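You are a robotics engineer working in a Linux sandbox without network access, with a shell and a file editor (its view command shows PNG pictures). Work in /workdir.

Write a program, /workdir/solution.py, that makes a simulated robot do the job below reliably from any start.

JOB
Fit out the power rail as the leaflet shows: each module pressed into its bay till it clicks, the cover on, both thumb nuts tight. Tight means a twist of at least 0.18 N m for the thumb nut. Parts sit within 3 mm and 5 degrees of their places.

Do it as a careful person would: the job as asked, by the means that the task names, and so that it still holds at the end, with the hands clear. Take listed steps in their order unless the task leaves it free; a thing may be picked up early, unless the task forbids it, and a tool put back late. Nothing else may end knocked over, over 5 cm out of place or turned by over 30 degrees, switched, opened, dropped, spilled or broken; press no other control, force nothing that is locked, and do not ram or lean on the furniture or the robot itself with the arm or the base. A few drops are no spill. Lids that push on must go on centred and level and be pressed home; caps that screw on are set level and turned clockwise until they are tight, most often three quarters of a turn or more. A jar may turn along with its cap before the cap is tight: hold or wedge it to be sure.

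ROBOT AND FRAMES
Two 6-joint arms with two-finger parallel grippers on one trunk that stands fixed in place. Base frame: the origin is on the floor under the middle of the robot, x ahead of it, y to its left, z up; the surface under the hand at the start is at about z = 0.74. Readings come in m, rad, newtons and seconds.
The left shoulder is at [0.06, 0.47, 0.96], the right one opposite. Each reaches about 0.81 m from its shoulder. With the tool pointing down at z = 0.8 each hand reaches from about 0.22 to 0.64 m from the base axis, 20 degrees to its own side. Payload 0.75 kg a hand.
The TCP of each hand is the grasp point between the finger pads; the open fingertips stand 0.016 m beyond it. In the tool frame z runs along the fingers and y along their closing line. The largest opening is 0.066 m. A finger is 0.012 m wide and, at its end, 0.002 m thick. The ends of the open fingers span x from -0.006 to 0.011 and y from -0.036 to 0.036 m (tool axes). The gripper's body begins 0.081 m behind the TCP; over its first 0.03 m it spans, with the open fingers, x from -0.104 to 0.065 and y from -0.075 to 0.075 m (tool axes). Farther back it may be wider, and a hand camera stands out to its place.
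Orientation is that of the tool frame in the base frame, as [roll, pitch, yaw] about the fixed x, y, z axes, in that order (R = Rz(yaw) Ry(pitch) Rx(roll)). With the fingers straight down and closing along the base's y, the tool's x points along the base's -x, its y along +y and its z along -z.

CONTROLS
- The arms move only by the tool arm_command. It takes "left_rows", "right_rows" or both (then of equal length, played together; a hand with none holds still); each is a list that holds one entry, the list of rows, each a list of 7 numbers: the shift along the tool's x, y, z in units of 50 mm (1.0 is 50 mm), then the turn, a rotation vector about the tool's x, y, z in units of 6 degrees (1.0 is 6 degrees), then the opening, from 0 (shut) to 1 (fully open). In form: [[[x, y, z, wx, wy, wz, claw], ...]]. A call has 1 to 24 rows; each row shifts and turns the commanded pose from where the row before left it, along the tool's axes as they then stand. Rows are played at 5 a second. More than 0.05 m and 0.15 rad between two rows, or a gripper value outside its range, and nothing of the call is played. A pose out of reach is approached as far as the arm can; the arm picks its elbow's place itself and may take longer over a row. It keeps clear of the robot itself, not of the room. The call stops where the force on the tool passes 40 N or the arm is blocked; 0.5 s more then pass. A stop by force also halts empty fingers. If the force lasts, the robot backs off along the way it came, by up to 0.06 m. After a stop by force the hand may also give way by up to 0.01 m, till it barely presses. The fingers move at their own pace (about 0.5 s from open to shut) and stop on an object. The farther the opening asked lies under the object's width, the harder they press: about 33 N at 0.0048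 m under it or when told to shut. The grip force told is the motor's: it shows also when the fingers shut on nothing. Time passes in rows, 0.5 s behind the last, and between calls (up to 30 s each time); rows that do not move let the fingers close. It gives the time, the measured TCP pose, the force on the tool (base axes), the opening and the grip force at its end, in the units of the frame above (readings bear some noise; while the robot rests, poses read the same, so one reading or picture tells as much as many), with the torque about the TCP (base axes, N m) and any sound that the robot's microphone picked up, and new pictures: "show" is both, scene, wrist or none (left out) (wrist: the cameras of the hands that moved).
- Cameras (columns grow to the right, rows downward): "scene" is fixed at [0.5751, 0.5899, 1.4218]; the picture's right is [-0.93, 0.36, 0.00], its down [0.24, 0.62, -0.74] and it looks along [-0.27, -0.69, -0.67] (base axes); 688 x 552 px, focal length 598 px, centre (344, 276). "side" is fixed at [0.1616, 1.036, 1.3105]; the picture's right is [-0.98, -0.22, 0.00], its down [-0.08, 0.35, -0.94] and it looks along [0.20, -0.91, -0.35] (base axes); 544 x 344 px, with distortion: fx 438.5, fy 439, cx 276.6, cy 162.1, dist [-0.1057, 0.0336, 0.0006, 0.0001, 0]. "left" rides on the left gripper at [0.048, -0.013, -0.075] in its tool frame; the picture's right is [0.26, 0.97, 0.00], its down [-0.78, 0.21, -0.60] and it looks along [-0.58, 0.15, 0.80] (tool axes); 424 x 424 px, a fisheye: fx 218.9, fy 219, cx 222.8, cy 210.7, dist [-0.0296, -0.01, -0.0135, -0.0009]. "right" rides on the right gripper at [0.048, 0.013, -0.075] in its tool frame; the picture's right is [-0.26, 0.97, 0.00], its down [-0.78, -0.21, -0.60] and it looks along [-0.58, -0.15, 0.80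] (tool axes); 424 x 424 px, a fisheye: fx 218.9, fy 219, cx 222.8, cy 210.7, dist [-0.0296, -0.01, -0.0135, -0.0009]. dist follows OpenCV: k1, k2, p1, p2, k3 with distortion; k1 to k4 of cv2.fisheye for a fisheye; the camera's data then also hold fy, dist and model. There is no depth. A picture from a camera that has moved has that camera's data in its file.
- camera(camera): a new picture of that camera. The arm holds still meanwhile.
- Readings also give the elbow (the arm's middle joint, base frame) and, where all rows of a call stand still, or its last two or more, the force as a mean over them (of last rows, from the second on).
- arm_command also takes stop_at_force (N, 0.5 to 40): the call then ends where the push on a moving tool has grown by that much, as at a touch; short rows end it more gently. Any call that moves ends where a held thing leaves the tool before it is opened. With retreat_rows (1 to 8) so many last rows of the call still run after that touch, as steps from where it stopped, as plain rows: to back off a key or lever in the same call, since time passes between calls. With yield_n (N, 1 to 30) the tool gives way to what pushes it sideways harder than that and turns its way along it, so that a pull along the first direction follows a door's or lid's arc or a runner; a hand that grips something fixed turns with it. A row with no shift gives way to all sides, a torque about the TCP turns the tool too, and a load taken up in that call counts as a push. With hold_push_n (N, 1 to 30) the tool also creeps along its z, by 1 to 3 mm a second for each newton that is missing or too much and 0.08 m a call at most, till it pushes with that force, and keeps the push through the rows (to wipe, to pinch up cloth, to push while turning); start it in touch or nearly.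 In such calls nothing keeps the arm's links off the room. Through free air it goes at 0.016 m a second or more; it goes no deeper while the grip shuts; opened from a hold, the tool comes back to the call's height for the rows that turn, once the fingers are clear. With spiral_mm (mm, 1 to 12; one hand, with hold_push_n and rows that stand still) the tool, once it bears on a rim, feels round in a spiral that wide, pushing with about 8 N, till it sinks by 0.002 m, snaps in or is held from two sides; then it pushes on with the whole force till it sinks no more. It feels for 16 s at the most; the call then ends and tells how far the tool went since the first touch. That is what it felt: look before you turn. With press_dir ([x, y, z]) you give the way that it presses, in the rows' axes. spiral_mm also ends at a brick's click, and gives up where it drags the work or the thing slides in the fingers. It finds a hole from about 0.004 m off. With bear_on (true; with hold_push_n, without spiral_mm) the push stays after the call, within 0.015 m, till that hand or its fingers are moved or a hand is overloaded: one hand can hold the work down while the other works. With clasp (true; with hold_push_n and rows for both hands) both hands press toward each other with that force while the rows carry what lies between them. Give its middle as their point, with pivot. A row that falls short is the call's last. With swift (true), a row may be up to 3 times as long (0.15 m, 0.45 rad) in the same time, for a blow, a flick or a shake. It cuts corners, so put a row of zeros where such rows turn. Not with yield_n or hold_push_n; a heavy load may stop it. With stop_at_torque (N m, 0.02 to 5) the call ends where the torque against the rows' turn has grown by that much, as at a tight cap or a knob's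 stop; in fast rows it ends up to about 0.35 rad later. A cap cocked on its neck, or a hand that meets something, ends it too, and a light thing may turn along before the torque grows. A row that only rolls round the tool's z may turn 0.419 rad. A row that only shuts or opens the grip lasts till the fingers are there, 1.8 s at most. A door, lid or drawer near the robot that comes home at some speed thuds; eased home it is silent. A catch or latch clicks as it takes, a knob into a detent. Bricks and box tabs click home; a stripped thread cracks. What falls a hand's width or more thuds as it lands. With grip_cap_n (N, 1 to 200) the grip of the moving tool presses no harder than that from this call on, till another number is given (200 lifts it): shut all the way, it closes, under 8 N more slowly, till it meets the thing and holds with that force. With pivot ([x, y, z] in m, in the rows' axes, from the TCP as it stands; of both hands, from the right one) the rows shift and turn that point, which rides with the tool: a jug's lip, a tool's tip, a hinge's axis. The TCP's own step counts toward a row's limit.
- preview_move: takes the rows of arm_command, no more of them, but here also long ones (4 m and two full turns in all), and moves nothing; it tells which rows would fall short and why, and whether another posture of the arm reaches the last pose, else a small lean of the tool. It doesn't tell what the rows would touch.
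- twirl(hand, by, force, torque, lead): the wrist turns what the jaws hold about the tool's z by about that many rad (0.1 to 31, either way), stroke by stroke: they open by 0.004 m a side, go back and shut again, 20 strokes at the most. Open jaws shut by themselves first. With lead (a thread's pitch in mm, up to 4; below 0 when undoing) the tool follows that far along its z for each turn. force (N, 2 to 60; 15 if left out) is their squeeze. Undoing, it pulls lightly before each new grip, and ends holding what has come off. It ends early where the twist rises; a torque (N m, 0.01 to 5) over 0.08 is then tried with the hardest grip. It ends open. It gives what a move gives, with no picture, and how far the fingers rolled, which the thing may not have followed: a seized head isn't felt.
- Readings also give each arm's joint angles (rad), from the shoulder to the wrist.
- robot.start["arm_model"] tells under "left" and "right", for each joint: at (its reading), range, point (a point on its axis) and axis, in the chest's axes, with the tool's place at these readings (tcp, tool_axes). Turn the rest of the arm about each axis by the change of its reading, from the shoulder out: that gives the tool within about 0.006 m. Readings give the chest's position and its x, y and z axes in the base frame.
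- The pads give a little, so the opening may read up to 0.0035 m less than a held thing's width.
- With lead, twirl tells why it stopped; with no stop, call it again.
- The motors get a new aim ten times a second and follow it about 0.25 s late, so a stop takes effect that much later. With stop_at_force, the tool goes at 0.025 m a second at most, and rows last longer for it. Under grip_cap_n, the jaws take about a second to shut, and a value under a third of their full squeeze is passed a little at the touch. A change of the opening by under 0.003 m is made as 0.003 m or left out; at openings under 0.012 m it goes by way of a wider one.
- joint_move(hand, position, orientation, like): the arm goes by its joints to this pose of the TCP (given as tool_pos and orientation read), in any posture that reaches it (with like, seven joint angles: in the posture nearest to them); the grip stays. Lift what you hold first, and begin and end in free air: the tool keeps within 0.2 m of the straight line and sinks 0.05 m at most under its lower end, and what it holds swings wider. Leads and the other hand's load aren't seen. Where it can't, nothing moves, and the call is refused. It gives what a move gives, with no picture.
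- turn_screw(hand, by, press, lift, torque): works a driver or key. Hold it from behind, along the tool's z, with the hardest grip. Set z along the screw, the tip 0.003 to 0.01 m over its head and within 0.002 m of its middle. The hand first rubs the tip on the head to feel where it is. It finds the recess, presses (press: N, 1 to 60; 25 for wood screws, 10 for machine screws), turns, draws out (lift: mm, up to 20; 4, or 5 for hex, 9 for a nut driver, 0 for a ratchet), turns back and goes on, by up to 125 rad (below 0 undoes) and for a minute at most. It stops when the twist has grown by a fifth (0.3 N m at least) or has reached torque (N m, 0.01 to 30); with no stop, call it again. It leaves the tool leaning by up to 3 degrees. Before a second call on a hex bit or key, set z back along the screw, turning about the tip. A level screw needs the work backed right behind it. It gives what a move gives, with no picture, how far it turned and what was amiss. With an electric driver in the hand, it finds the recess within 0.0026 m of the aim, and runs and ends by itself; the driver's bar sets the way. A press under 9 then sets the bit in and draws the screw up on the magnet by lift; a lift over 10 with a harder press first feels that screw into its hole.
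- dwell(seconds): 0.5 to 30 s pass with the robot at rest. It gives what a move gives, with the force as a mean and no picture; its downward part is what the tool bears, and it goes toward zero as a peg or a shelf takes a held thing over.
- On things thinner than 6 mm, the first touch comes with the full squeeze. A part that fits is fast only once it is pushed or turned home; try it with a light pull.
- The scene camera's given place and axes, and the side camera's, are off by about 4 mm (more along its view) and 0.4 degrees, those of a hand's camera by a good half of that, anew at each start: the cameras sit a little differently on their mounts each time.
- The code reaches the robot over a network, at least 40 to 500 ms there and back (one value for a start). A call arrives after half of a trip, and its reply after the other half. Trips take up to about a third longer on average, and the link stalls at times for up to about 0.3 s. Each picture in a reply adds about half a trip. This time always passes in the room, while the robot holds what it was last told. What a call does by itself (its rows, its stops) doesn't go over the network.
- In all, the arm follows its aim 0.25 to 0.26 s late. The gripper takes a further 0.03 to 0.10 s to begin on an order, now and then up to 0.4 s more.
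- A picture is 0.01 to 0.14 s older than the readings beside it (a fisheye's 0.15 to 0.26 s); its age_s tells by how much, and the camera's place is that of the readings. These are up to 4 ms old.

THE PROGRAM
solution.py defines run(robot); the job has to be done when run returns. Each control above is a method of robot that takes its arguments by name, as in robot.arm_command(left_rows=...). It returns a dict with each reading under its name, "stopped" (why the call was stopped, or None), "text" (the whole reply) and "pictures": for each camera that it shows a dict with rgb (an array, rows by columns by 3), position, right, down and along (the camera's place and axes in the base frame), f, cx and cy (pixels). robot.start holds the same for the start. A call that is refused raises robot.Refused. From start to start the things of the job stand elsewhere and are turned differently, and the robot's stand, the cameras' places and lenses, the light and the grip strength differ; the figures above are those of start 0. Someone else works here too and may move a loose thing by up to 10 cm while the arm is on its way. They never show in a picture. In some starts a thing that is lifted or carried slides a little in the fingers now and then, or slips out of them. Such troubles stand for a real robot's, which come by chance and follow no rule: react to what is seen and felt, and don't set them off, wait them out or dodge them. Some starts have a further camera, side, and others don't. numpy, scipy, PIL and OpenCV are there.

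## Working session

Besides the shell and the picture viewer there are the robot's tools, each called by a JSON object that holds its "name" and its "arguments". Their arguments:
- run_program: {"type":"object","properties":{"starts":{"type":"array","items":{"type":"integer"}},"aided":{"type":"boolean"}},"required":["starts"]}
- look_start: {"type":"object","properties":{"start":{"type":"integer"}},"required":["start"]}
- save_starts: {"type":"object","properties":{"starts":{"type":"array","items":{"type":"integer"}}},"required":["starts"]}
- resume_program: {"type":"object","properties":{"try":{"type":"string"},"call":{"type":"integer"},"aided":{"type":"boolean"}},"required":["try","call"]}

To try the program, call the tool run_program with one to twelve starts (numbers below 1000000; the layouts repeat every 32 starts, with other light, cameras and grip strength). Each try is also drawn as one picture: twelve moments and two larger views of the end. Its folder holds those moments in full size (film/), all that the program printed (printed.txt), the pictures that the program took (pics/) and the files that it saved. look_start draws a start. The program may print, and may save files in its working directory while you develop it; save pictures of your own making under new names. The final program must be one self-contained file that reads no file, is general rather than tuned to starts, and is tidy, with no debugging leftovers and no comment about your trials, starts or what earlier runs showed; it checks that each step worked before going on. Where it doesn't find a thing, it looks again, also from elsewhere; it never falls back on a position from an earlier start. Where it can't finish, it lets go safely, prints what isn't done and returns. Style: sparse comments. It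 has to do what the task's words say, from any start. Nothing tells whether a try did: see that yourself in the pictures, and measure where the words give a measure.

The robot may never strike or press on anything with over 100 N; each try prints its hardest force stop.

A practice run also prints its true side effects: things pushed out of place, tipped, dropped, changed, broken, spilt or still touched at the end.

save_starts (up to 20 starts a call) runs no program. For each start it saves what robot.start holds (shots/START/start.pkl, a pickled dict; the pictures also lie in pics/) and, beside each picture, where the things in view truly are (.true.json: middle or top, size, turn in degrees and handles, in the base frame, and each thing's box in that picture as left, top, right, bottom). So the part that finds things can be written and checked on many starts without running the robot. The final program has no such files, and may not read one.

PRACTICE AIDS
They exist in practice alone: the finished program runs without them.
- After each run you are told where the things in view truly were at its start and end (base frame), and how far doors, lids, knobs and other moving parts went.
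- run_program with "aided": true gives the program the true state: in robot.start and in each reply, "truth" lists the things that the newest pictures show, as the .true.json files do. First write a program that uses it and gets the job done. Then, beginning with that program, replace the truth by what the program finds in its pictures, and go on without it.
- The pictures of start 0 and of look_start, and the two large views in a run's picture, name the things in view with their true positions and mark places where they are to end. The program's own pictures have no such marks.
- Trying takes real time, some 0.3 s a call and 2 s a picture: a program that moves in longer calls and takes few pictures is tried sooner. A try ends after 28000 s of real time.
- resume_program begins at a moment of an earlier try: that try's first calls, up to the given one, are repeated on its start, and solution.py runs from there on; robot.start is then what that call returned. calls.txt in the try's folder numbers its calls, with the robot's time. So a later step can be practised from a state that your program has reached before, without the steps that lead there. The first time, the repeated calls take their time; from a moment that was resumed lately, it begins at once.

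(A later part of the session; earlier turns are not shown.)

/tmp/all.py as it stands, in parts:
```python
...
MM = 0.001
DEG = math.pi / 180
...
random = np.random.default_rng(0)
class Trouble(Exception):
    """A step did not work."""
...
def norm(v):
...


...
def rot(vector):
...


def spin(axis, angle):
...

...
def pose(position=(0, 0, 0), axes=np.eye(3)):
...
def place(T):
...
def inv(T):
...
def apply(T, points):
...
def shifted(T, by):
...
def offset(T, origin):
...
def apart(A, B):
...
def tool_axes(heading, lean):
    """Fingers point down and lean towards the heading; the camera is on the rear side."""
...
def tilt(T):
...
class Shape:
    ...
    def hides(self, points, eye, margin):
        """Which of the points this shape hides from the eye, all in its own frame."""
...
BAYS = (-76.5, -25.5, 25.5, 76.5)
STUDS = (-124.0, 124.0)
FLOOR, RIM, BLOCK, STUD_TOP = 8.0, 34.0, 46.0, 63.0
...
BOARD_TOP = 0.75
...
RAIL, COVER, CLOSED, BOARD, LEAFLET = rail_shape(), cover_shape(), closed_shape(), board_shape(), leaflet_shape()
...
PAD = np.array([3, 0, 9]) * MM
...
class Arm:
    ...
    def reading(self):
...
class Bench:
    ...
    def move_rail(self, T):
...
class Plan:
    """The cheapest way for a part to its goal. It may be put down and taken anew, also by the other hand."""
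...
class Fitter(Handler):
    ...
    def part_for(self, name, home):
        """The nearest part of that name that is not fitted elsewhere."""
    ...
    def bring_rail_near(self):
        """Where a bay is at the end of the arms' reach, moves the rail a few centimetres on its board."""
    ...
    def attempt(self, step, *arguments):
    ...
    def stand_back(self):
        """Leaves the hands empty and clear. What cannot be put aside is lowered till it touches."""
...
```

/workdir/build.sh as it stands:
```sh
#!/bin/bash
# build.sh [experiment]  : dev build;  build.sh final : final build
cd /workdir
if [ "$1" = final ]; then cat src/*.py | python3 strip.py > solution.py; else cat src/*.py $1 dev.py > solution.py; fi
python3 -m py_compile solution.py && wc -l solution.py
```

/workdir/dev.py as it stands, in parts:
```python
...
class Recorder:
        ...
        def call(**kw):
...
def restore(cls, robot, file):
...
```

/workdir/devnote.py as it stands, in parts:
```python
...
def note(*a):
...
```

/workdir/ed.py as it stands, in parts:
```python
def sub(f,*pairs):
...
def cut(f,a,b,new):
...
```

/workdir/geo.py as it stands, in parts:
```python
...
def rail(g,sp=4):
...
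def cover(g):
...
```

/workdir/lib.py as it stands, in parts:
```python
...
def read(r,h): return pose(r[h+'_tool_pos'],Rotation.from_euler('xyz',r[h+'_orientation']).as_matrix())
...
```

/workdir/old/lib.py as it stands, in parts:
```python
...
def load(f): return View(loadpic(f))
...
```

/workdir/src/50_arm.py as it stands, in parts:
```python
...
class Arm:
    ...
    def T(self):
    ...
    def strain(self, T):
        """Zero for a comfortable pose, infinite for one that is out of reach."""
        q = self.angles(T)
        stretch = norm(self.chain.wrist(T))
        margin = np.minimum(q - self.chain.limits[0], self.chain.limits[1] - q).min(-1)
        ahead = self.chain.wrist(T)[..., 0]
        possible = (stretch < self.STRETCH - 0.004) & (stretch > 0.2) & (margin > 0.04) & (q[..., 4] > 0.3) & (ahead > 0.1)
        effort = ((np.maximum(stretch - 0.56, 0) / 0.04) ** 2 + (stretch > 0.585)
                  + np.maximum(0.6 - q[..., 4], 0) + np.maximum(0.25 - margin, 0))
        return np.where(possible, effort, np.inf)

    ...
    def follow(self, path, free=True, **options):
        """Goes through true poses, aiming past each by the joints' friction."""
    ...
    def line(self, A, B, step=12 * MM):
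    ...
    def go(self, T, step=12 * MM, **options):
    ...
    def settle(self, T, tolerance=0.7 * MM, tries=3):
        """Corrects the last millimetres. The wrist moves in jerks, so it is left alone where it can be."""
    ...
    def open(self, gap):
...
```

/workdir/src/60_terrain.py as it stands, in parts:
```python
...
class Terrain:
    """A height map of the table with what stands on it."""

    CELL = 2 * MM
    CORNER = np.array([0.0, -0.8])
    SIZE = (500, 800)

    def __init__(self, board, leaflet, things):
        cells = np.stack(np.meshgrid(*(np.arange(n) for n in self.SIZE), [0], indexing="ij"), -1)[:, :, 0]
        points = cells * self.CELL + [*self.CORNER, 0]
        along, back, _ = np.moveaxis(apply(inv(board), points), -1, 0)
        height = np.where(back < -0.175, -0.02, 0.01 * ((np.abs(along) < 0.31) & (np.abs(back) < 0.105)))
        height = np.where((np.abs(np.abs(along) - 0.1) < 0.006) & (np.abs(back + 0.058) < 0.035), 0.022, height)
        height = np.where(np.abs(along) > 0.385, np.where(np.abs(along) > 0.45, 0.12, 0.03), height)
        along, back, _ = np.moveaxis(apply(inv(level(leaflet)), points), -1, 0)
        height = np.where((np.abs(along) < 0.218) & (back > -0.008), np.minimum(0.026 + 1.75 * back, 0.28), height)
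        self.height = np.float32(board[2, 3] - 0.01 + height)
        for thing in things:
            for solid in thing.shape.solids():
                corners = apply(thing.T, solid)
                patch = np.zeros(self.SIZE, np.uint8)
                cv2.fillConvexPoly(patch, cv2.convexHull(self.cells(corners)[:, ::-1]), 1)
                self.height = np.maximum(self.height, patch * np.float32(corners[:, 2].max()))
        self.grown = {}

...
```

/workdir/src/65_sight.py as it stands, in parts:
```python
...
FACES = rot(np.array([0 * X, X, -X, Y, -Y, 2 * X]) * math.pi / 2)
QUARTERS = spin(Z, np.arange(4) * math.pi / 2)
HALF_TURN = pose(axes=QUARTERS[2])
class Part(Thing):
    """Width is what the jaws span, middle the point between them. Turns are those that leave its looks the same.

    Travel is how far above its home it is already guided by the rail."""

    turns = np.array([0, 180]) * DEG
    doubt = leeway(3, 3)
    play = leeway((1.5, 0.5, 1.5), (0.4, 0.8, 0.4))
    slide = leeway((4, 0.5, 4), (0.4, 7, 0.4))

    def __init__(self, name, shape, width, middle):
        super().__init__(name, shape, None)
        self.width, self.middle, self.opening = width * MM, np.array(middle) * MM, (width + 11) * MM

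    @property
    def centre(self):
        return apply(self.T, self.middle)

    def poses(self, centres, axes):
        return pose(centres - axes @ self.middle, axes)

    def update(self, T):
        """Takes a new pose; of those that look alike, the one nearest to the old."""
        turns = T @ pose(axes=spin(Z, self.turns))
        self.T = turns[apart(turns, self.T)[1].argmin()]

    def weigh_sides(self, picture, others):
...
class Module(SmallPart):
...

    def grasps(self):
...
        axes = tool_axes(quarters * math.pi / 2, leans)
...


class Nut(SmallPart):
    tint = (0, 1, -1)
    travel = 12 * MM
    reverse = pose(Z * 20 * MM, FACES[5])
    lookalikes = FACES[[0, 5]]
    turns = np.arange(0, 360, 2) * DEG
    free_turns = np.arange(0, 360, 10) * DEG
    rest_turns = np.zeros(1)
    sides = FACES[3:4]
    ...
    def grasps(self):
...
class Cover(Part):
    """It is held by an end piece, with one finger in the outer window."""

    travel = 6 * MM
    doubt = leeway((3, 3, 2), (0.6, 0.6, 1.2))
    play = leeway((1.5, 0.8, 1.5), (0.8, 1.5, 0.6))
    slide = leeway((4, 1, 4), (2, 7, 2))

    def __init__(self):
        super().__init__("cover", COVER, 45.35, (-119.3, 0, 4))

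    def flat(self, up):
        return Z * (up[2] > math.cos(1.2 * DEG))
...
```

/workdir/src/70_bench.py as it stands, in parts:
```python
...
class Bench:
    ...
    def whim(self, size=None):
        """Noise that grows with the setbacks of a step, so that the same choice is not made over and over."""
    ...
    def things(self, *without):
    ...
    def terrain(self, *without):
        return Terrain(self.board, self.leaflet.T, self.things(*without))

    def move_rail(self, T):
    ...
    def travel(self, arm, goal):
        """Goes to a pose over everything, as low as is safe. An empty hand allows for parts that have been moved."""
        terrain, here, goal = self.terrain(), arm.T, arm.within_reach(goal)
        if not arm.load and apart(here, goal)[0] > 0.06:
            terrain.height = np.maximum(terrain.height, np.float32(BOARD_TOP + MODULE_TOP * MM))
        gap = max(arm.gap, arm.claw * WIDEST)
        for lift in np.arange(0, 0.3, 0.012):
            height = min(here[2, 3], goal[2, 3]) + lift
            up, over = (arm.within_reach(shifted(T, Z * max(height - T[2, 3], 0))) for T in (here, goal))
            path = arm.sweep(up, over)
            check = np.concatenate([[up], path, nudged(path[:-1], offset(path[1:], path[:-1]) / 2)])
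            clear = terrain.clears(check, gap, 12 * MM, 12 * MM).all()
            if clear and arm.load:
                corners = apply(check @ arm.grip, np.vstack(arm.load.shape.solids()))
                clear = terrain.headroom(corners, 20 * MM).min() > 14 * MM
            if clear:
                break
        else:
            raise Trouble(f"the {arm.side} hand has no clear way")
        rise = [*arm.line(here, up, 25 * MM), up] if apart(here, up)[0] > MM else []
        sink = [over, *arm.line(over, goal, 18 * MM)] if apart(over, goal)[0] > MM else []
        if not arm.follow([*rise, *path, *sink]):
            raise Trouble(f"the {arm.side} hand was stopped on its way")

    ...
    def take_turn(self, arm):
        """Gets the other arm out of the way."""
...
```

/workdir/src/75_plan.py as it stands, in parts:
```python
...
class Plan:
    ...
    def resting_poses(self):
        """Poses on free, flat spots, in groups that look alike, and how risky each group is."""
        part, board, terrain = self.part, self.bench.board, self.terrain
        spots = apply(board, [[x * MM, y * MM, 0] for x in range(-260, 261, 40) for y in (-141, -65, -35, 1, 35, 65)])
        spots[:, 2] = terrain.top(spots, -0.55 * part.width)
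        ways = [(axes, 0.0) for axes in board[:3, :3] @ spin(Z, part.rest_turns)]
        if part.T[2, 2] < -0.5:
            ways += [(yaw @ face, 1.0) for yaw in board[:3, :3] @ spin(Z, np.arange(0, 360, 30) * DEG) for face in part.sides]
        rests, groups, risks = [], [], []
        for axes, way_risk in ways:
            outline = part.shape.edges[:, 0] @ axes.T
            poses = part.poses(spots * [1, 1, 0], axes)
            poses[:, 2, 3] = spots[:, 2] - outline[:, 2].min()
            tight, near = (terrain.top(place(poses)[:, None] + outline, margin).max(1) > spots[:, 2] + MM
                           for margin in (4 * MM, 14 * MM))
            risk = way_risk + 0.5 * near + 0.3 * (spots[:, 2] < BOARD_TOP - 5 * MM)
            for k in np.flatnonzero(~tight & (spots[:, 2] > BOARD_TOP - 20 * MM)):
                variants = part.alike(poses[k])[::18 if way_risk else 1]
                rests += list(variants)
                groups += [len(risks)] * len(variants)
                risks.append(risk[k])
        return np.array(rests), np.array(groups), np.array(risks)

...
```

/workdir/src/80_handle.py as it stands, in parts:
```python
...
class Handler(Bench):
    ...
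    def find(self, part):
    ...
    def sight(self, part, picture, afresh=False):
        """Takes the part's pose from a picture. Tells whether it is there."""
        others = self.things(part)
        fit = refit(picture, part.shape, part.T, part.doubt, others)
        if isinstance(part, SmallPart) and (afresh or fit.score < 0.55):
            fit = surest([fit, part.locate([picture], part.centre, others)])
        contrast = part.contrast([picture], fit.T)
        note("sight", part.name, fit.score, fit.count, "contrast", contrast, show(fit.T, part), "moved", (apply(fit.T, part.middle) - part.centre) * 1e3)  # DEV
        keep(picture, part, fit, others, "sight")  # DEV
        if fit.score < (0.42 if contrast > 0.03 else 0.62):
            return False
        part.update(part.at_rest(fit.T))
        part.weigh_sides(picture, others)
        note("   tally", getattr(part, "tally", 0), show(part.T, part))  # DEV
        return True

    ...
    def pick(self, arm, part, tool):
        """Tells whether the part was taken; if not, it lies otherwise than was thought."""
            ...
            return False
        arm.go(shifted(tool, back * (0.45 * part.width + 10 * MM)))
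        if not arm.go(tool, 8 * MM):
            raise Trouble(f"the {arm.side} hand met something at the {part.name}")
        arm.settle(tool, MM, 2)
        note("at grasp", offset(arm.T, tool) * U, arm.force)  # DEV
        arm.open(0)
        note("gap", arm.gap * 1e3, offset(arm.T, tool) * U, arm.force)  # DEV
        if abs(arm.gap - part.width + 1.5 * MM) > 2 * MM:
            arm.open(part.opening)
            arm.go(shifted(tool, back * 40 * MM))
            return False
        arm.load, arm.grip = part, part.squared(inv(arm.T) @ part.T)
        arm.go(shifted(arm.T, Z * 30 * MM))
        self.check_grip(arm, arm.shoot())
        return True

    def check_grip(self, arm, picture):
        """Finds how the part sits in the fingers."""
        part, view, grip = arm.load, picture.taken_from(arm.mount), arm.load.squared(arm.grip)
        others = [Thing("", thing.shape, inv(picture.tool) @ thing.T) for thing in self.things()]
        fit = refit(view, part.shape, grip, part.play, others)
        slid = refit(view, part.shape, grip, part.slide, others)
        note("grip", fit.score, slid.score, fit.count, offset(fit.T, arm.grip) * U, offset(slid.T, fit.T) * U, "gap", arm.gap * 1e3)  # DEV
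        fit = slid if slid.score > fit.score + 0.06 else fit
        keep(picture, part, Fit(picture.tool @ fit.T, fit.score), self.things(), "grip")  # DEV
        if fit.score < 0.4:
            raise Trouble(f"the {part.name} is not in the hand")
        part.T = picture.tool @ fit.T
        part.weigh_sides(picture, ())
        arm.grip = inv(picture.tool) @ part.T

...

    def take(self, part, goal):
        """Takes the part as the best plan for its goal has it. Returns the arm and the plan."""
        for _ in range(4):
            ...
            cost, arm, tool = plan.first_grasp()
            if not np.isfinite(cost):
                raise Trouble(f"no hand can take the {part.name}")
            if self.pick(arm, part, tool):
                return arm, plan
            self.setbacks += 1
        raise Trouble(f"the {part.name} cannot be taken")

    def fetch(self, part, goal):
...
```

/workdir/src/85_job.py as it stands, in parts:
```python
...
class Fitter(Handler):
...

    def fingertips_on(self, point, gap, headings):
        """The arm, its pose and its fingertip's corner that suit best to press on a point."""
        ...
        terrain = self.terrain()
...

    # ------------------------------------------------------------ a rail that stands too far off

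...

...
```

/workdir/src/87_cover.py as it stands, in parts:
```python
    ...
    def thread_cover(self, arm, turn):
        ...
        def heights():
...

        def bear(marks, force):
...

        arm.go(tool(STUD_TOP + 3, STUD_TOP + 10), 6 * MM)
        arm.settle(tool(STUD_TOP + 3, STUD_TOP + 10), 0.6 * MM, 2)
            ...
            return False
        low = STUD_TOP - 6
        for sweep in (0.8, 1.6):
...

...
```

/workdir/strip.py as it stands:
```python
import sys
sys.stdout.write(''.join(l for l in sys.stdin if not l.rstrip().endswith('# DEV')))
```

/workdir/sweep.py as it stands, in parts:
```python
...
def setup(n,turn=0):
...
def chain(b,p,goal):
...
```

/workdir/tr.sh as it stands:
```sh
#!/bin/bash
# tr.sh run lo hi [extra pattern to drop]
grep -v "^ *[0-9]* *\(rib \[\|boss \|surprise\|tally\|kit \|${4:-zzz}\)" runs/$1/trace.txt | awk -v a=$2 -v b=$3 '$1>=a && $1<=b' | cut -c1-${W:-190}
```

View /workdir/v/b.png

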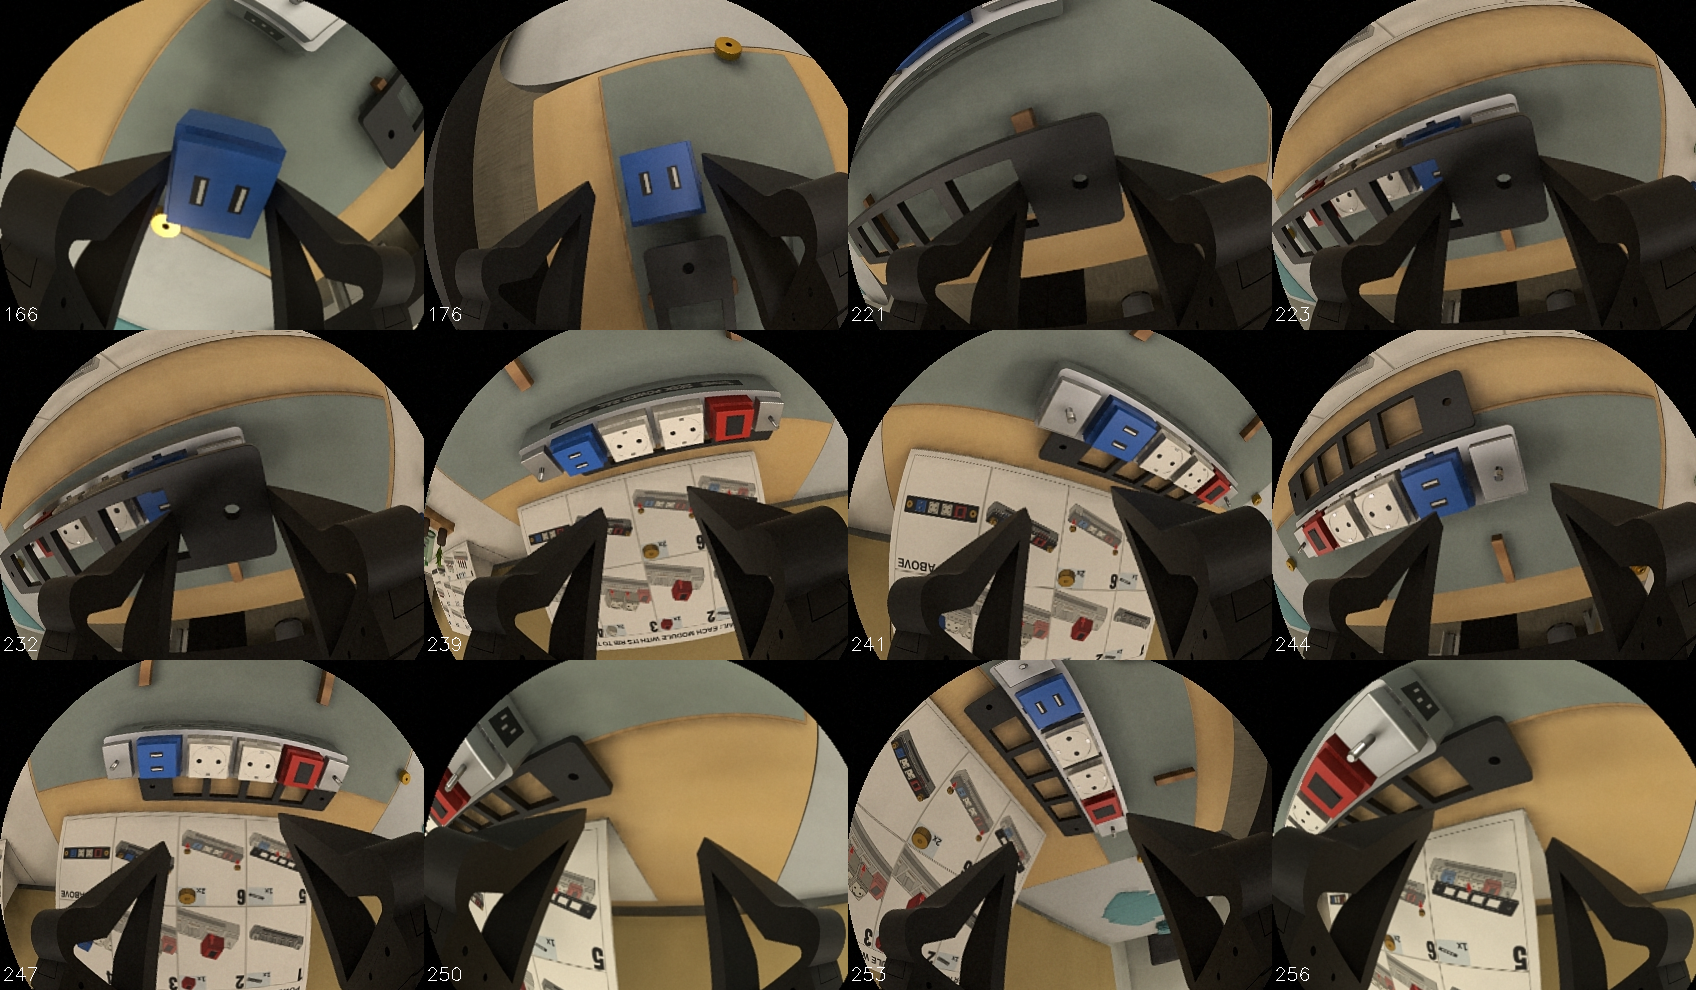

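```bash
cd /workdir && python3 - <<'E'
from ed import *
cut('65_sight.py','''    def grasps(self):
        """Poses of the tool in the part's frame''','class Nut(SmallPart)','''    def grasps(self):
        """Poses of the tool in the part's frame, and what each costs. The fingers stay above or beside the rib."""
        widest = 70 if self.upright else 180
        quarters, leans = (v.ravel() for v in np.meshgrid(range(4), np.arange(-widest, widest + 1, 10) * DEG))
        axes = tool_axes(quarters * math.pi / 2, leans)
        points = np.where((np.abs(leans) < 125 * DEG)[:, None], np.outer(35 - 3.5 * (quarters % 2), Z),
                          24 * Z - 14 * QUARTERS[quarters, :, 0] * np.sign(leans)[:, None])
        price = 0.3 * np.sin(leans) ** 2
        if not self.upright:
            ends = (spin(Z, np.arange(0, 360, 15) * DEG)[:, None] @ FACES[1:3]).reshape(-1, 3, 3)
            axes, points = np.concatenate([axes, ends]), np.concatenate([points, 23 * Z - 6 * ends[..., 2]])
            price = np.append(price, np.ones(len(ends)))
        return pose(points * MM - axes @ PAD, axes), price


''')
sub('65_sight.py',('''    def poses(self, centres, axes):''','''    @property
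    def upright(self):
        return self.T is None or self.T[2, 2] > 0.7

    def poses(self, centres, axes):'''),
('''    Travel is how far above its home it is already guided by the rail."""

''','''    Travel is how far above its home it is already guided by the rail. A fit counts from the least score on."""

    least = 0.42
'''),
('''    travel = 6 * MM
''','''    least = 0.55
    travel = 6 * MM
'''))
sub('75_plan.py',('if part.T[2, 2] < -0.5:','if not part.upright:'),
('np.flatnonzero(~tight & (spots[:, 2] > BOARD_TOP - 20 * MM))','np.flatnonzero(~tight & (np.abs(spots[:, 2] - BOARD_TOP + 5 * MM) < 10 * MM))'))
sub('50_arm.py',('(stretch > 0.2) &','(stretch > 0.27) &'),
('''+ (stretch > 0.585)
''','''+ (stretch > 0.585) + np.maximum(0.33 - stretch, 0) / 0.06
'''))
sub('60_terrain.py',('''    """A height map of the table with what stands on it."""''','''    """A height map of the table with what stands on it. Beyond the given reach to each side, other people's things may stand."""'''),
('def __init__(self, board, leaflet, things):','def __init__(self, board, leaflet, things, reach):'),
('''        height = np.where(np.abs(along) > 0.385, np.where(np.abs(along) > 0.45, 0.12, 0.03), height)
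''','''        beyond = np.maximum(reach[0] - along, along - reach[1])
        height = np.where(beyond > 0, np.where(beyond > 0.065, 0.12, 0.03), height)
'''))
sub('70_bench.py',('''        return Terrain(self.board, self.leaflet.T, self.things(*without))
''','''        along = [-0.33, 0.33] + [apply(inv(self.board), part.centre)[0] for part in self.parts if part.T is not None]
        return Terrain(self.board, self.leaflet.T, self.things(*without), (min(along) - 0.055, max(along) + 0.055))
'''),
('''        if not arm.follow([*rise, *path, *sink]):
''','''        if not arm.follow([*rise, *path, *sink]) or apart(arm.T, goal)[0] > 25 * MM:
'''))
sub('80_handle.py',('(0.42 if contrast > 0.03 else 0.62)','(part.least if contrast > 0.03 else 0.62)'),
('if abs(arm.gap - part.width + 1.5 * MM) > 2 * MM:','if abs(arm.gap - part.width + 1.3 * MM) > 2.2 * MM:'))
s=open('src/85_job.py').read(); i=s.index('    def fingertips_on'); j=s.index('    # ------------------------------------------------------------ a rail that')
ft=s[i:j]; open('src/85_job.py','w').write(s[:i]+s[j:])
sub('80_handle.py',('''    def take(self, part, goal):''',ft+'''    def drag(self, part):
        """Draws a part that no hand can take a little way into the open, with the fingertips on its top."""
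        column = part.centre + np.outer(np.arange(40) * MM, Z)
        top = column[part.shape.hides(apply(inv(part.T), column), apply(inv(part.T), part.centre + Z), 0).sum()]
        arm, tool, corner = self.fingertips_on(top, 0.0, np.arange(0, 180, 10) * DEG)
        ways = spin(Z, np.arange(12) * math.pi / 6)[..., 0] * 35 * MM
        around = self.terrain(part).top(apply(part.T, part.shape.edges[:, 0]) + ways[:, None], 12 * MM)
        crowded = (around > BOARD_TOP + 5 * MM).mean(1)
        way = ways[np.argmin(5 * crowded + norm(top + ways - arm.chain.shoulder) / 0.07 + self.whim(len(ways)))]
        note("DRAG", part.name, top * 1e3, way * 1e3, crowded)  # DEV
        self.take_turn(arm)
        arm.open(0)
        self.travel(arm, shifted(tool, Z * 10 * MM))
        pressed = shifted(tool, -Z * 2 * MM)
        arm.bear([*arm.line(arm.T, pressed, 3 * MM), *arm.line(pressed, shifted(pressed, way), 3 * MM)], -3 * Z, corner)
        note("   dragged", offset(arm.T, tool) * U, arm.force)  # DEV
        part.T = shifted(part.T, (place(arm.T) - place(tool)) * [1, 1, 0])
        arm.go(shifted(arm.T, Z * 30 * MM), 6 * MM, free=False)
        arm.open(part.opening)
        self.find(part)

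    def take(self, part, goal):'''),
('''            if not np.isfinite(cost):
                raise Trouble(f"no hand can take the {part.name}")
            if self.pick(arm, part, tool):
''','''            if not np.isfinite(plan.holding).any():
                raise Trouble(f"no hand can bring the {part.name} to its place")
            if not np.isfinite(cost):
                self.drag(part)
            elif self.pick(arm, part, tool):
'''))
sub('87_cover.py',('''            if not np.isfinite(cost):
                raise Trouble("no hand can take the cover")
            if self.pick(arm, cover, cover.T @ tool):
                return arm, turn
''','''            if not np.isfinite(cost):
                cover.T = min((cover.T, cover.T @ HALF_TURN), key=lambda T: apply(T, cover.middle)[0] + 0.1 * self.whim())
                self.drag(cover)
            elif self.pick(arm, cover, cover.T @ tool):
                return arm, turn
            self.setbacks += 1
'''),
('''        if fit.score < 0.4:
            raise Trouble("the cover is not on the rail")''','''        if fit.score < self.cover.least:
            raise Trouble("the cover is not on the rail")'''))
cut('87_cover.py','        arm.go(tool(STUD_TOP + 3, STUD_TOP + 10), 6 * MM)','        low = STUD_TOP - 6','''        aside = np.zeros(3)
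        for wanted in (0 * X, 0 * X, *(1.3 * QUARTERS[..., 1])):
            aside = aside + wanted
            arm.go(tool(STUD_TOP + 3, STUD_TOP + 10, 0, aside), 4 * MM)
            arm.settle(tool(STUD_TOP + 3, STUD_TOP + 10, 0, aside), MM, 1)
            note("   start", (apply(inv(rail) @ arm.T @ arm.grip, holes) - holes) * 1e3, arm.force)  # DEV
            bear([tool(STUD_TOP - 4, STUD_TOP + 5, 0, aside)], 0.5)
            if heights()[0] < STUD_TOP - 2.5:
                break
            aside = aside - (apply(inv(rail) @ arm.T @ arm.grip, holes[0]) - holes[0]) / MM * [1, 1, 0]
        else:
            return False
''')
E
grep -h "cover \[\|start \[.* 6[0-9]\.[0-9] .* 7[0-9]\.[0-9]\]\|heights" runs/02[345]*/trace.txt | cut -c1-110 | head -60
```

```text
 280    cover [0.26 -0.14 58.4 0.13 -0.55 66.3] [1.40 1.60 2.00]
 281    cover [0.39 0.63 56.4 0.39 -0.23 57.2] [-7.00 -5.80 -1.00]
 282    heights [57.0 57.4]
 381    start [-0.08 0.33 65.6 -0.17 1.23 72.2] [8.90 5.10 -1.80]
 382    cover [-0.60 -1.68 58.4 -0.74 -2.12 66.9] [2.50 0.90 1.40]
 383    cover [-0.16 0.34 55.1 -0.16 -0.11 54.9] [-6.10 -3.40 0.50]
 384    heights [55.0 54.7]
 336    start [0.23 -1.54 66.2 0.09 -2.06 74.3] [-8.90 -3.30 -0.50]
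 337    cover [-0.12 -0.58 61.4 -0.32 0.99 71.4] [1.80 1.50 7.50]
 338    cover [0.23 -1.58 61.2 0.00 -3.47 71.5] [10.7 3.00 11.6]
 339    cover [-0.16 -0.94 61.4 -0.32 -1.07 70.2] [1.40 -1.70 6.70]
 345    start [0.20 -0.24 66.1 0.07 0.95 73.7] [-1.80 -1.30 -3.80]
 346    cover [0.78 0.97 62.3 0.60 2.05 71.7] [-2.70 -0.80 6.50]
 347    cover [1.34 -1.19 62.4 1.12 -0.84 72.7] [8.80 2.70 10.7]
 348    cover [0.89 -1.56 62.4 0.72 -1.18 71.7] [6.40 0.00 10.6]
 377    start [-0.08 -0.46 66.9 -0.23 -0.80 75.5] [10.3 3.90 -2.30]
 378    cover [0.11 2.37 56.3 -0.03 3.12 64.4] [-7.90 -2.90 -0.70]
 379    cover [-0.08 1.03 55.8 -0.08 0.70 55.2] [-9.70 -4.10 -0.20]
 380    heights [55.8 55.1]
 226    start [-1.08 -0.64 66.9 -1.21 -0.21 74.9] [8.70 6.70 -1.90]
 227    cover [-0.17 -2.53 62.7 -0.33 -2.37 71.5] [0.80 0.20 12.1]
 228    cover [0.05 -2.83 61.9 -0.10 -2.52 70.7] [5.10 2.00 8.20]
 229    cover [0.22 -3.01 61.8 0.02 -3.31 71.6] [6.50 1.70 13.0]
 270    start [-0.62 1.12 64.7 -0.74 0.01 72.4] [-2.60 -2.70 0.70]
 271    cover [-0.19 1.04 59.4 -0.34 -0.27 68.1] [-1.50 -0.70 2.10]
 272    cover [1.29 1.28 57.1 1.28 0.17 57.9] [-3.30 -2.90 0.10]
 273    heights [53.7 47.6]
 240    start [-0.09 -0.04 64.0 -0.23 -0.06 72.4] [8.10 4.20 -3.40]
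 241    cover [0.79 0.67 59.4 0.62 -0.59 68.5] [-1.90 -2.50 1.40]
 242    cover [-0.28 -0.06 56.6 -0.28 -0.50 56.3] [-9.20 -4.30 -0.90]
 243    heights [55.9 57.5]
 298    start [-0.85 -0.98 66.1 -0.94 -0.57 72.9] [11.3 5.00 -2.00]
 299    cover [1.03 0.01 60.0 0.84 -0.67 69.8] [4.70 1.90 2.00]
 300    cover [1.02 -0.23 57.5 1.02 0.06 59.2] [-6.30 -2.70 0.00]
 301    heights [58.7 57.0]
```

```bash
cd /workdir && cat > t.py <<'E'
from sweep import *
import builtins
def note(*a): pass
import lib
for m in (Plan.first_grasp,): m.__globals__['note']=lambda *a:None
n=int(sys.argv[1]); rng=np.random.default_rng(n)
for k in range(50):
    b=setup(n); b.walk_rail=lambda stud,goal:b.move_rail(goal); b.bring_rail_near()
    isnut=k%2
    if isnut:
        b.rail.shape=CLOSED; b.cover.T=None; b.parts=[p for p in b.parts if isinstance(p,Nut)]; p=b.parts[0]; goal=b.rail.T@pose(np.array([rng.choice(STUDS),0,STUD_TOP])*MM)
        face=spin(X,rng.choice([38,90,90,180])*DEG)
    else:
        p=b.part_for('red module',np.eye(4)); goal=b.rail.T@pose(np.array([rng.choice(BAYS),0,RIM])*MM); face=FACES[rng.integers(1,6)]
    t=b.terrain(p)
    while True:
        A=spin(Z,rng.uniform(0,7))@face; c=apply(b.board,[rng.uniform(-.36,.36),rng.uniform(-.15,.16),0]); T=p.poses(c,A)
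        pts=apply(T,p.shape.edges[:,0]); h=t.top(pts,0)
        if np.ptp(h)<.002 and h.max()<.753: break
    p.T=shifted(T,Z*(h.max()-pts[:,2].min())); t0=time.time()
    print('nut' if isnut else 'mod',(apply(inv(b.board),p.centre)[:2]*1e3).round(),f'tilt {tilt(p.T)/DEG:.0f}',chain(b,p,goal),f'{time.time()-t0:.0f}s',flush=True)
E
(python3 t.py 1 > /tmp/s1 2>&1 & python3 t.py 2 > /tmp/s2 2>&1; wait); paste <(cut -c1-70 /tmp/s1 | sort | awk '{printf "%-70s\n",$0}') <(cut -c1-70 /tmp/s2 | sort)
```

```text
mod [  36. -141.] tilt 90 l0.2 3s                                     	mod [ 168. -132.] tilt 90 r2.4 3s
mod [  64. -142.] tilt 90 r0.6 3s                                     	mod [ 202. -134.] tilt 90 r3.8 l0.2 3s
mod [  84. -140.] tilt 90 r0.2 2s                                     	mod [ 205. -146.] tilt 90 r4.2 l0.1 4s
mod [ -82. -144.] tilt 90 r1.9 2s                                     	mod [ 210. -138.] tilt 90 r5.6 l0.3 5s
mod [ 101. -136.] tilt 90 r0.1 2s                                     	mod [ 320. -136.] tilt 90 r4.7 r0.4 5s
mod [-163. -148.] tilt 90 l0.4 3s                                     	mod [-164.   -3.] tilt 90 l0.2 3s
mod [-171.  -19.] tilt 90 l5.6 r0.3 5s                                	mod [-173. -143.] tilt 90 l3.3 l0.1 4s
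mod [-200.   24.] tilt 90 l5.0 r0.0 3s                                	mod [-174.   -6.] tilt 90 l5.7 r0.4 5s
mod [-232.   44.] tilt 180 linf FAIL 2s                               	mod [-185.   13.] tilt 90 l3.2 l0.1 3s
mod [-256.   72.] tilt 90 l1.4 2s                                     	mod [-215.   11.] tilt 90 l5.0 r0.4 5s
mod [-277.   43.] tilt 90 l3.8 l0.2 3s                                	mod [-219. -146.] tilt 90 l4.1 l0.1 4s
mod [-306.  148.] tilt 90 l4.9 r0.2 5s                                	mod [-227.   -8.] tilt 90 l3.6 l0.1 4s
mod [-313. -134.] tilt 90 l5.6 r0.2 5s                                	mod [-250.  -29.] tilt 90 l0.7 2s
mod [-332. -122.] tilt 90 l4.1 r0.3 3s                                	mod [-252.  -16.] tilt 90 l4.1 r0.1 4s
mod [-345.  106.] tilt 180 linf FAIL 2s                               	mod [-355. -104.] tilt 90 l5.5 l0.3 5s
mod [179. -13.] tilt 180 r4.2 r0.1 5s                                 	mod [180.  28.] tilt 90 r8.2 r3.2 r0.1 6s
mod [185. -53.] tilt 90 r3.4 r0.0 3s                                  	mod [194.  55.] tilt 180 r7.6 r3.5 r0.3 6s
mod [189.  70.] tilt 90 r3.2 r0.0 3s                                  	mod [208.  76.] tilt 90 r5.2 l0.6 5s
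mod [214.  58.] tilt 90 r3.2 r0.0 3s                                  	mod [226.  63.] tilt 90 r6.1 l0.6 5s
mod [216.  49.] tilt 90 r3.3 r0.0 3s                                  	mod [274. 135.] tilt 90 r4.3 l0.1 3s
mod [251.  38.] tilt 180 r4.2 r0.1 5s                                 	mod [276.  23.] tilt 90 r3.3 r0.1 4s
mod [342.  44.] tilt 90 r1.3 2s                                       	mod [277.  39.] tilt 90 r3.7 r0.1 3s
mod [351. -24.] tilt 90 r4.4 r0.1 3s                                  	mod [277.  61.] tilt 90 r3.7 l0.1 3s
mod [352.  85.] tilt 180 r4.2 r0.1 5s                                 	mod [334. 156.] tilt 90 r7.9 r3.5 r0.3 5s
mod [357. -75.] tilt 90 r4.4 r0.1 5s                                  	mod [336. 112.] tilt 90 r6.5 l0.4 5s
nut [ 300. -138.] tilt 180 r4.4 r0.3 3s                               	nut [  30. -120.] tilt 90 l1.7 1s
nut [ 307. -149.] tilt 90 r0.5 2s                                     	nut [  51. -148.] tilt 180 l4.2 r0.1 3s
nut [ 348. -149.] tilt 38 r0.1 1s                                     	nut [ -41. -135.] tilt 90 r0.1 1s
nut [ 73. -61.] tilt 90 r5.4 l0.1 3s                                  	nut [ 118. -124.] tilt 90 r5.5 r0.1 3s
nut [-138.  -27.] tilt 90 l3.2 r0.0 3s                                	nut [ 35. -60.] tilt 90 l4.2 l0.1 3s
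nut [-164.   29.] tilt 38 l0.1 1s                                     	nut [-167.  -70.] tilt 90 l1.7 1s
nut [-165.   44.] tilt 90 l4.6 r0.1 3s                                	nut [-202.  141.] tilt 90 l4.2 r0.0 2s
nut [-174.   87.] tilt 90 l4.3 l0.1 3s                                	nut [-229.   79.] tilt 90 l4.4 r0.1 3s
nut [-214.  -69.] tilt 180 l4.2 r0.1 3s                               	nut [-237.   31.] tilt 180 l4.2 l0.1 3s
nut [-226.   59.] tilt 90 l4.2 l0.1 3s                                	nut [-253.  136.] tilt 38 l0.4 1s
nut [-24. -65.] tilt 90 r0.4 2s                                       	nut [-267.   39.] tilt 90 l3.2 r0.0 2s
nut [-242. -143.] tilt 180 l4.2 r0.1 3s                               	nut [-46. -78.] tilt 38 l0.0 1s
nut [-261.   22.] tilt 90 l0.1 1s                                     	nut [-67.  10.] tilt 180 l4.2 l0.1 3s
nut [-327.  -96.] tilt 90 l4.3 r0.0 2s                                	nut [-67.  11.] tilt 38 linf FAIL 1s
nut [-344. -113.] tilt 180 l4.2 r0.1 3s                               	nut [-78. -92.] tilt 90 l5.8 r0.1 3s
nut [-348.    3.] tilt 90 l4.3 r0.1 3s                                	nut [155. -76.] tilt 180 r4.2 r0.1 3s
nut [-348.  -56.] tilt 38 l3.0 r0.0 2s                                	nut [164.  37.] tilt 90 r4.3 l0.1 3s
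nut [-38. -35.] tilt 180 l4.2 l0.1 3s                                 	nut [281. -49.] tilt 180 r4.2 r0.1 3s
nut [-4. 12.] tilt 38 r0.8 1s                                         	nut [285. -87.] tilt 90 r0.1 1s
nut [-50. 119.] tilt 38 linf FAIL 1s                                  	nut [295. 148.] tilt 38 r0.2 1s
nut [-61.  -6.] tilt 38 l0.2 1s                                       	nut [335. -80.] tilt 90 r0.3 1s
nut [163. 119.] tilt 38 linf FAIL 1s                                  	nut [337. 143.] tilt 180 r4.2 r0.2 3s
nut [235. 125.] tilt 90 linf FAIL 2s                                  	nut [343.  41.] tilt 90 r4.3 l0.1 3s
nut [242. -63.] tilt 90 r4.3 r0.1 3s                                  	nut [347. -12.] tilt 90 r4.3 l0.1 3s
nut [333.  84.] tilt 38 r0.2 1s                                       	nut [352.  78.] tilt 90 r4.3 r0.1 3s
```

```bash
cd /workdir && cat >> dev.py <<'E'
def resume(cls, robot, run, label, call):
    """The checkpoint's knowledge, with the arms as they are after the given call."""
    b = restore(cls, robot, f'{run}/ck_{label}.pkl'); robot.base = call
    log = pickle.load(open(f'/workdir/runs/{run}/log.pkl', 'rb'))[:call + 1]
    for a in b.arms:
        a.reply = log[0][2]; a.command = a.reading()
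        for n, kw, r in log[1:]:
            if n == 'camera': continue
            a.reply = {k: v for k, v in r.items() if k != 'pictures'}
            for row in kw.get(a.side + '_rows', [[]])[0]:
                a.command = a.command @ pose(np.array(row[:3]) * .05, rot(np.array(row[3:6]) * 6 * DEG)); a.claw = row[6]
            if r['stopped'] and a.side + '_rows' in kw: a.command = a.reading()
    return b
E
cat > exp/n7.py <<'E'


def run(robot):
    f = resume(Fitter, robot, '025_start65', 'survey', 49)
    red = [p for p in f.parts if p.name == 'red module'][0]
    red.T = red.poses(np.array([.546, -.392, .762]), FACES[5])
    f.find(red)
    f.drag(red)
    f.attempt(f.fit_module, 'red', BAYS[0])
    nut = [p for p in f.parts if isinstance(p, Nut) and p.T[1, 3] < 0][0]
    f.find(nut)
    f.drag(nut)
    f.drag(nut)
    f.find(f.cover)
    f.drag(f.cover)
    f.stand_back()
E
./build.sh exp/n7.py
```

```text
2275 solution.py
```

{"name": "resume_program", "arguments": {"try": "025_start65", "call": 49}}

```text
start 65: the program ran to its end; ended at 296 s after 98 calls; force stops 0; side effects: none; picture: runs/026_start65/film.png
truly, at the start (base frame, m): rail cover middle [0.385, -0.035, 0.766], turned -90.0 degrees; red switch module middle [0.471, -0.288, 0.773], turned -153.0 degrees; white mains module middle [0.418, 0.206, 0.773], turned -3.0 degrees; white mains module middle [0.352, -0.301, 0.773], turned 16.0 degrees; blue charging module middle [0.566, 0.192, 0.769], turned 125.0 degrees; thumb nut middle [0.49, 0.288, 0.748], turned -165.0 degrees; thumb nut middle [0.591, -0.292, 0.748], turned 111.0 degrees; power rail board middle [0.443, -0.035, 0.751], turned -90.0 degrees; power rail middle [0.503, -0.035, 0.781],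 turned -90.0 degrees; filler cap middle [0.358, -0.442, 0.748], turned 90.0 degrees; gauge cap middle [0.433, -0.442, 0.766], turned 90.0 degrees; purple cutting middle [0.344, -0.522, 0.794], turned 170.0 degrees
truly, at the end (base frame, m): rail cover middle [0.366, -0.022, 0.765], turned -89.0 degrees; red switch module middle [0.504, 0.042, 0.782], turned -90.0 degrees; white mains module middle [0.418, 0.206, 0.773], turned -4.0 degrees; white mains module middle [0.352, -0.301, 0.773], turned 16.0 degrees; blue charging module middle [0.566, 0.192, 0.769], turned 125.0 degrees; thumb nut middle [0.49, 0.288, 0.748], turned -165.0 degrees; thumb nut middle [0.561, -0.31, 0.748], turned 107.0 degrees; purple cutting middle [0.344, -0.522, 0.794], turned 170.0 degrees; filler cap middle [0.358, -0.442, 0.748], turned 90.0 degrees; green cutting middle [0.41, -0.522, 0.794], turned 90.0 degrees; gauge cap middle [0.433, -0.442, 0.766], turned 90.0 degrees; purple cutting middle [0.476, -0.522, 0.794], turned -110.0 degrees; cutting block middle [0.443, -0.522, 0.75], turned -90.0 degrees; green cutting middle [0.542, -0.522, 0.794], turned -30.0 degrees; plant dome middle [0.533, -0.642, 0.786], turned 90.0 degrees; propagator deck middle [0.338, -0.762, 0.753], turned -90.0 degrees
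calls 98 pictures 17 real 202 in calls 190 cpu 12 clock 296.3
```

```bash
cd /workdir && W=150 ./tr.sh 026_start65 0 400 "   step\|   level\|   end\|push\|at grasp\|   start\|next \|rail 0.[6-9]"
```

```text
  51 sight red module 0.82 71 contrast 0.82 (546.4 -392.0 762.1 tilt 179.2 yaw 131.4) moved [0.35 -0.03 0.11]
  51 fingertips right 0.00 90.00 0.00
  51 DRAG red module [546.4 -392.0 786.1] [-35.0 0.00 0.00] [0.00 0.00 0.00 0.00 0.00 0.00 0.00 0.10 0.26 0.33 0.26 0.10]
  54    dragged [-30.8 -1.14 0.61 0.30 -0.95 -0.18] [8.60 0.20 11.7]
  58 sight red module 0.82 71 contrast 0.97 (516.6 -395.7 761.3 tilt 179.4 yaw -48.8) moved [0.98 -2.57 -0.78]
  60 sight red module 0.81 71 contrast 0.97 (516.3 -395.6 761.5 tilt 179.3 yaw 41.1) moved [-0.23 0.18 0.18]
  60 plan red module right 5.34 lean 150.00 closing [0.00 1.00 0.00] rests 1751
  63 sight red module 0.91 73 contrast 0.64 (515.8 -397.3 758.7 tilt 178.4 yaw -139.3) moved [-0.55 -1.77 -2.79]
  66 gap 43.90 [0.21 -0.49 -0.42 -0.05 -0.22 0.07] [2.40 0.68 4.11]
  68 grip 0.73 0.79 15 [-0.28 0.44 -0.93 -0.11 0.04 0.14] [-1.57 -0.71 2.46 -0.06 -5.47 0.14] gap 43.90
  71 put down (304.1 62.7 762.2 tilt 90.0 yaw 176.3) [2.33 0.57 0.99 -0.33 -0.62 0.14] [-3.50 -4.40 5.60]
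  74 plan red module left 0.32 lean 40.00 closing [-0.00 -1.00 0.00] rests 1751
  80 sight red module 0.84 124 contrast 0.86 (307.9 58.5 762.2 tilt 89.7 yaw 44.0) moved [3.87 -4.13 -0.03]
  83 gap 43.90 [0.64 -1.12 0.50 -0.13 -0.05 -0.32] [-2.13 2.55 2.53]
  85 grip 0.79 0.82 66 [-0.74 0.07 0.35 -0.09 0.01 0.05] [-0.95 -0.02 -0.65 0.06 -1.82 -0.04] gap 43.90
  88 grip 0.82 0.82 67 [0.05 -0.03 -0.34 -0.07 -0.14 0.08] [-0.02 0.00 -0.03 -0.02 -0.05 0.02] gap 43.90
  94 grip 0.77 0.71 66 [0.24 -0.03 -0.09 0.01 0.75 -0.11] [0.68 0.03 0.68 0.06 1.29 -0.07] gap 43.90
  94    corners [-8.20 -8.30 -7.31 -7.41]
  97 fingertips left 0.14 70.00 20.00
 100 in bay 0.77 108 [-0.08 0.20 17.3 -0.35 -2.13 -0.00]
 108   TEXT heard: snap
 113 sight thumb nut 0.65 109 contrast 0.87 (593.5 -295.3 744.5 tilt 177.7 yaw -66.4) moved [1.36 -0.87 -1.20]
 113 fingertips right 0.00 0.00 0.00
 113 DRAG thumb nut [593.5 -295.3 755.5] [-30.3 -17.5 0.00] [0.00 0.00 0.00 0.00 0.00 0.00 0.00 0.00 0.00 0.00 0.00 0.00]
 116    dragged [-25.4 -13.3 0.59 0.48 -0.88 0.19] [10.8 5.00 10.1]
 120 sight thumb nut 0.63 108 contrast 0.90 (569.8 -309.1 744.2 tilt 178.4 yaw -30.4) moved [1.67 -0.53 -0.27]
 120 fingertips right 0.00 0.00 0.00
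 120 DRAG thumb nut [569.8 -309.1 755.2] [-30.3 -17.5 0.00] [0.00 0.00 0.00 0.00 0.00 0.00 0.00 0.00 0.00 0.00 0.00 0.00]
 123    dragged [-27.7 -14.8 -5.16 0.10 -0.07 0.32] [10.2 5.20 7.10]
 127 sight thumb nut 0.56 82 contrast 0.85 (559.7 -314.5 746.9 tilt 20.5 yaw 44.6) moved [17.6 9.44 2.67]
 130 sight cover 0.81 186 contrast 1.00 (388.4 80.5 765.2 tilt 0.5 yaw -90.4) moved [1.21 -1.26 -0.70]
 130 fingertips left 0.00 0.00 0.00
 130 DRAG cover [388.4 80.5 769.2] [-30.3 17.5 0.00] [0.12 0.12 0.18 0.21 0.22 0.15 0.13 0.13 0.20 0.23 0.17 0.12]
 133    dragged [-27.8 17.6 -6.51 0.33 0.01 0.05] [6.40 -6.00 6.30]
 137 sight cover 0.44 148 contrast 1.00 (362.7 98.4 768.5 tilt 0.2 yaw -88.7) moved [2.17 0.29 3.31]
 137 SEEK cover
 140 cover candidate [444.8 -37.7 754.0] 1 0.68 377 1.00 (367.1 96.1 760.6 tilt 10.9 yaw -89.1)
 143 sight cover 0.74 158 contrast 1.00 (366.2 94.3 761.3 tilt 10.7 yaw -89.7) moved [-0.86 -1.80 0.70]
```

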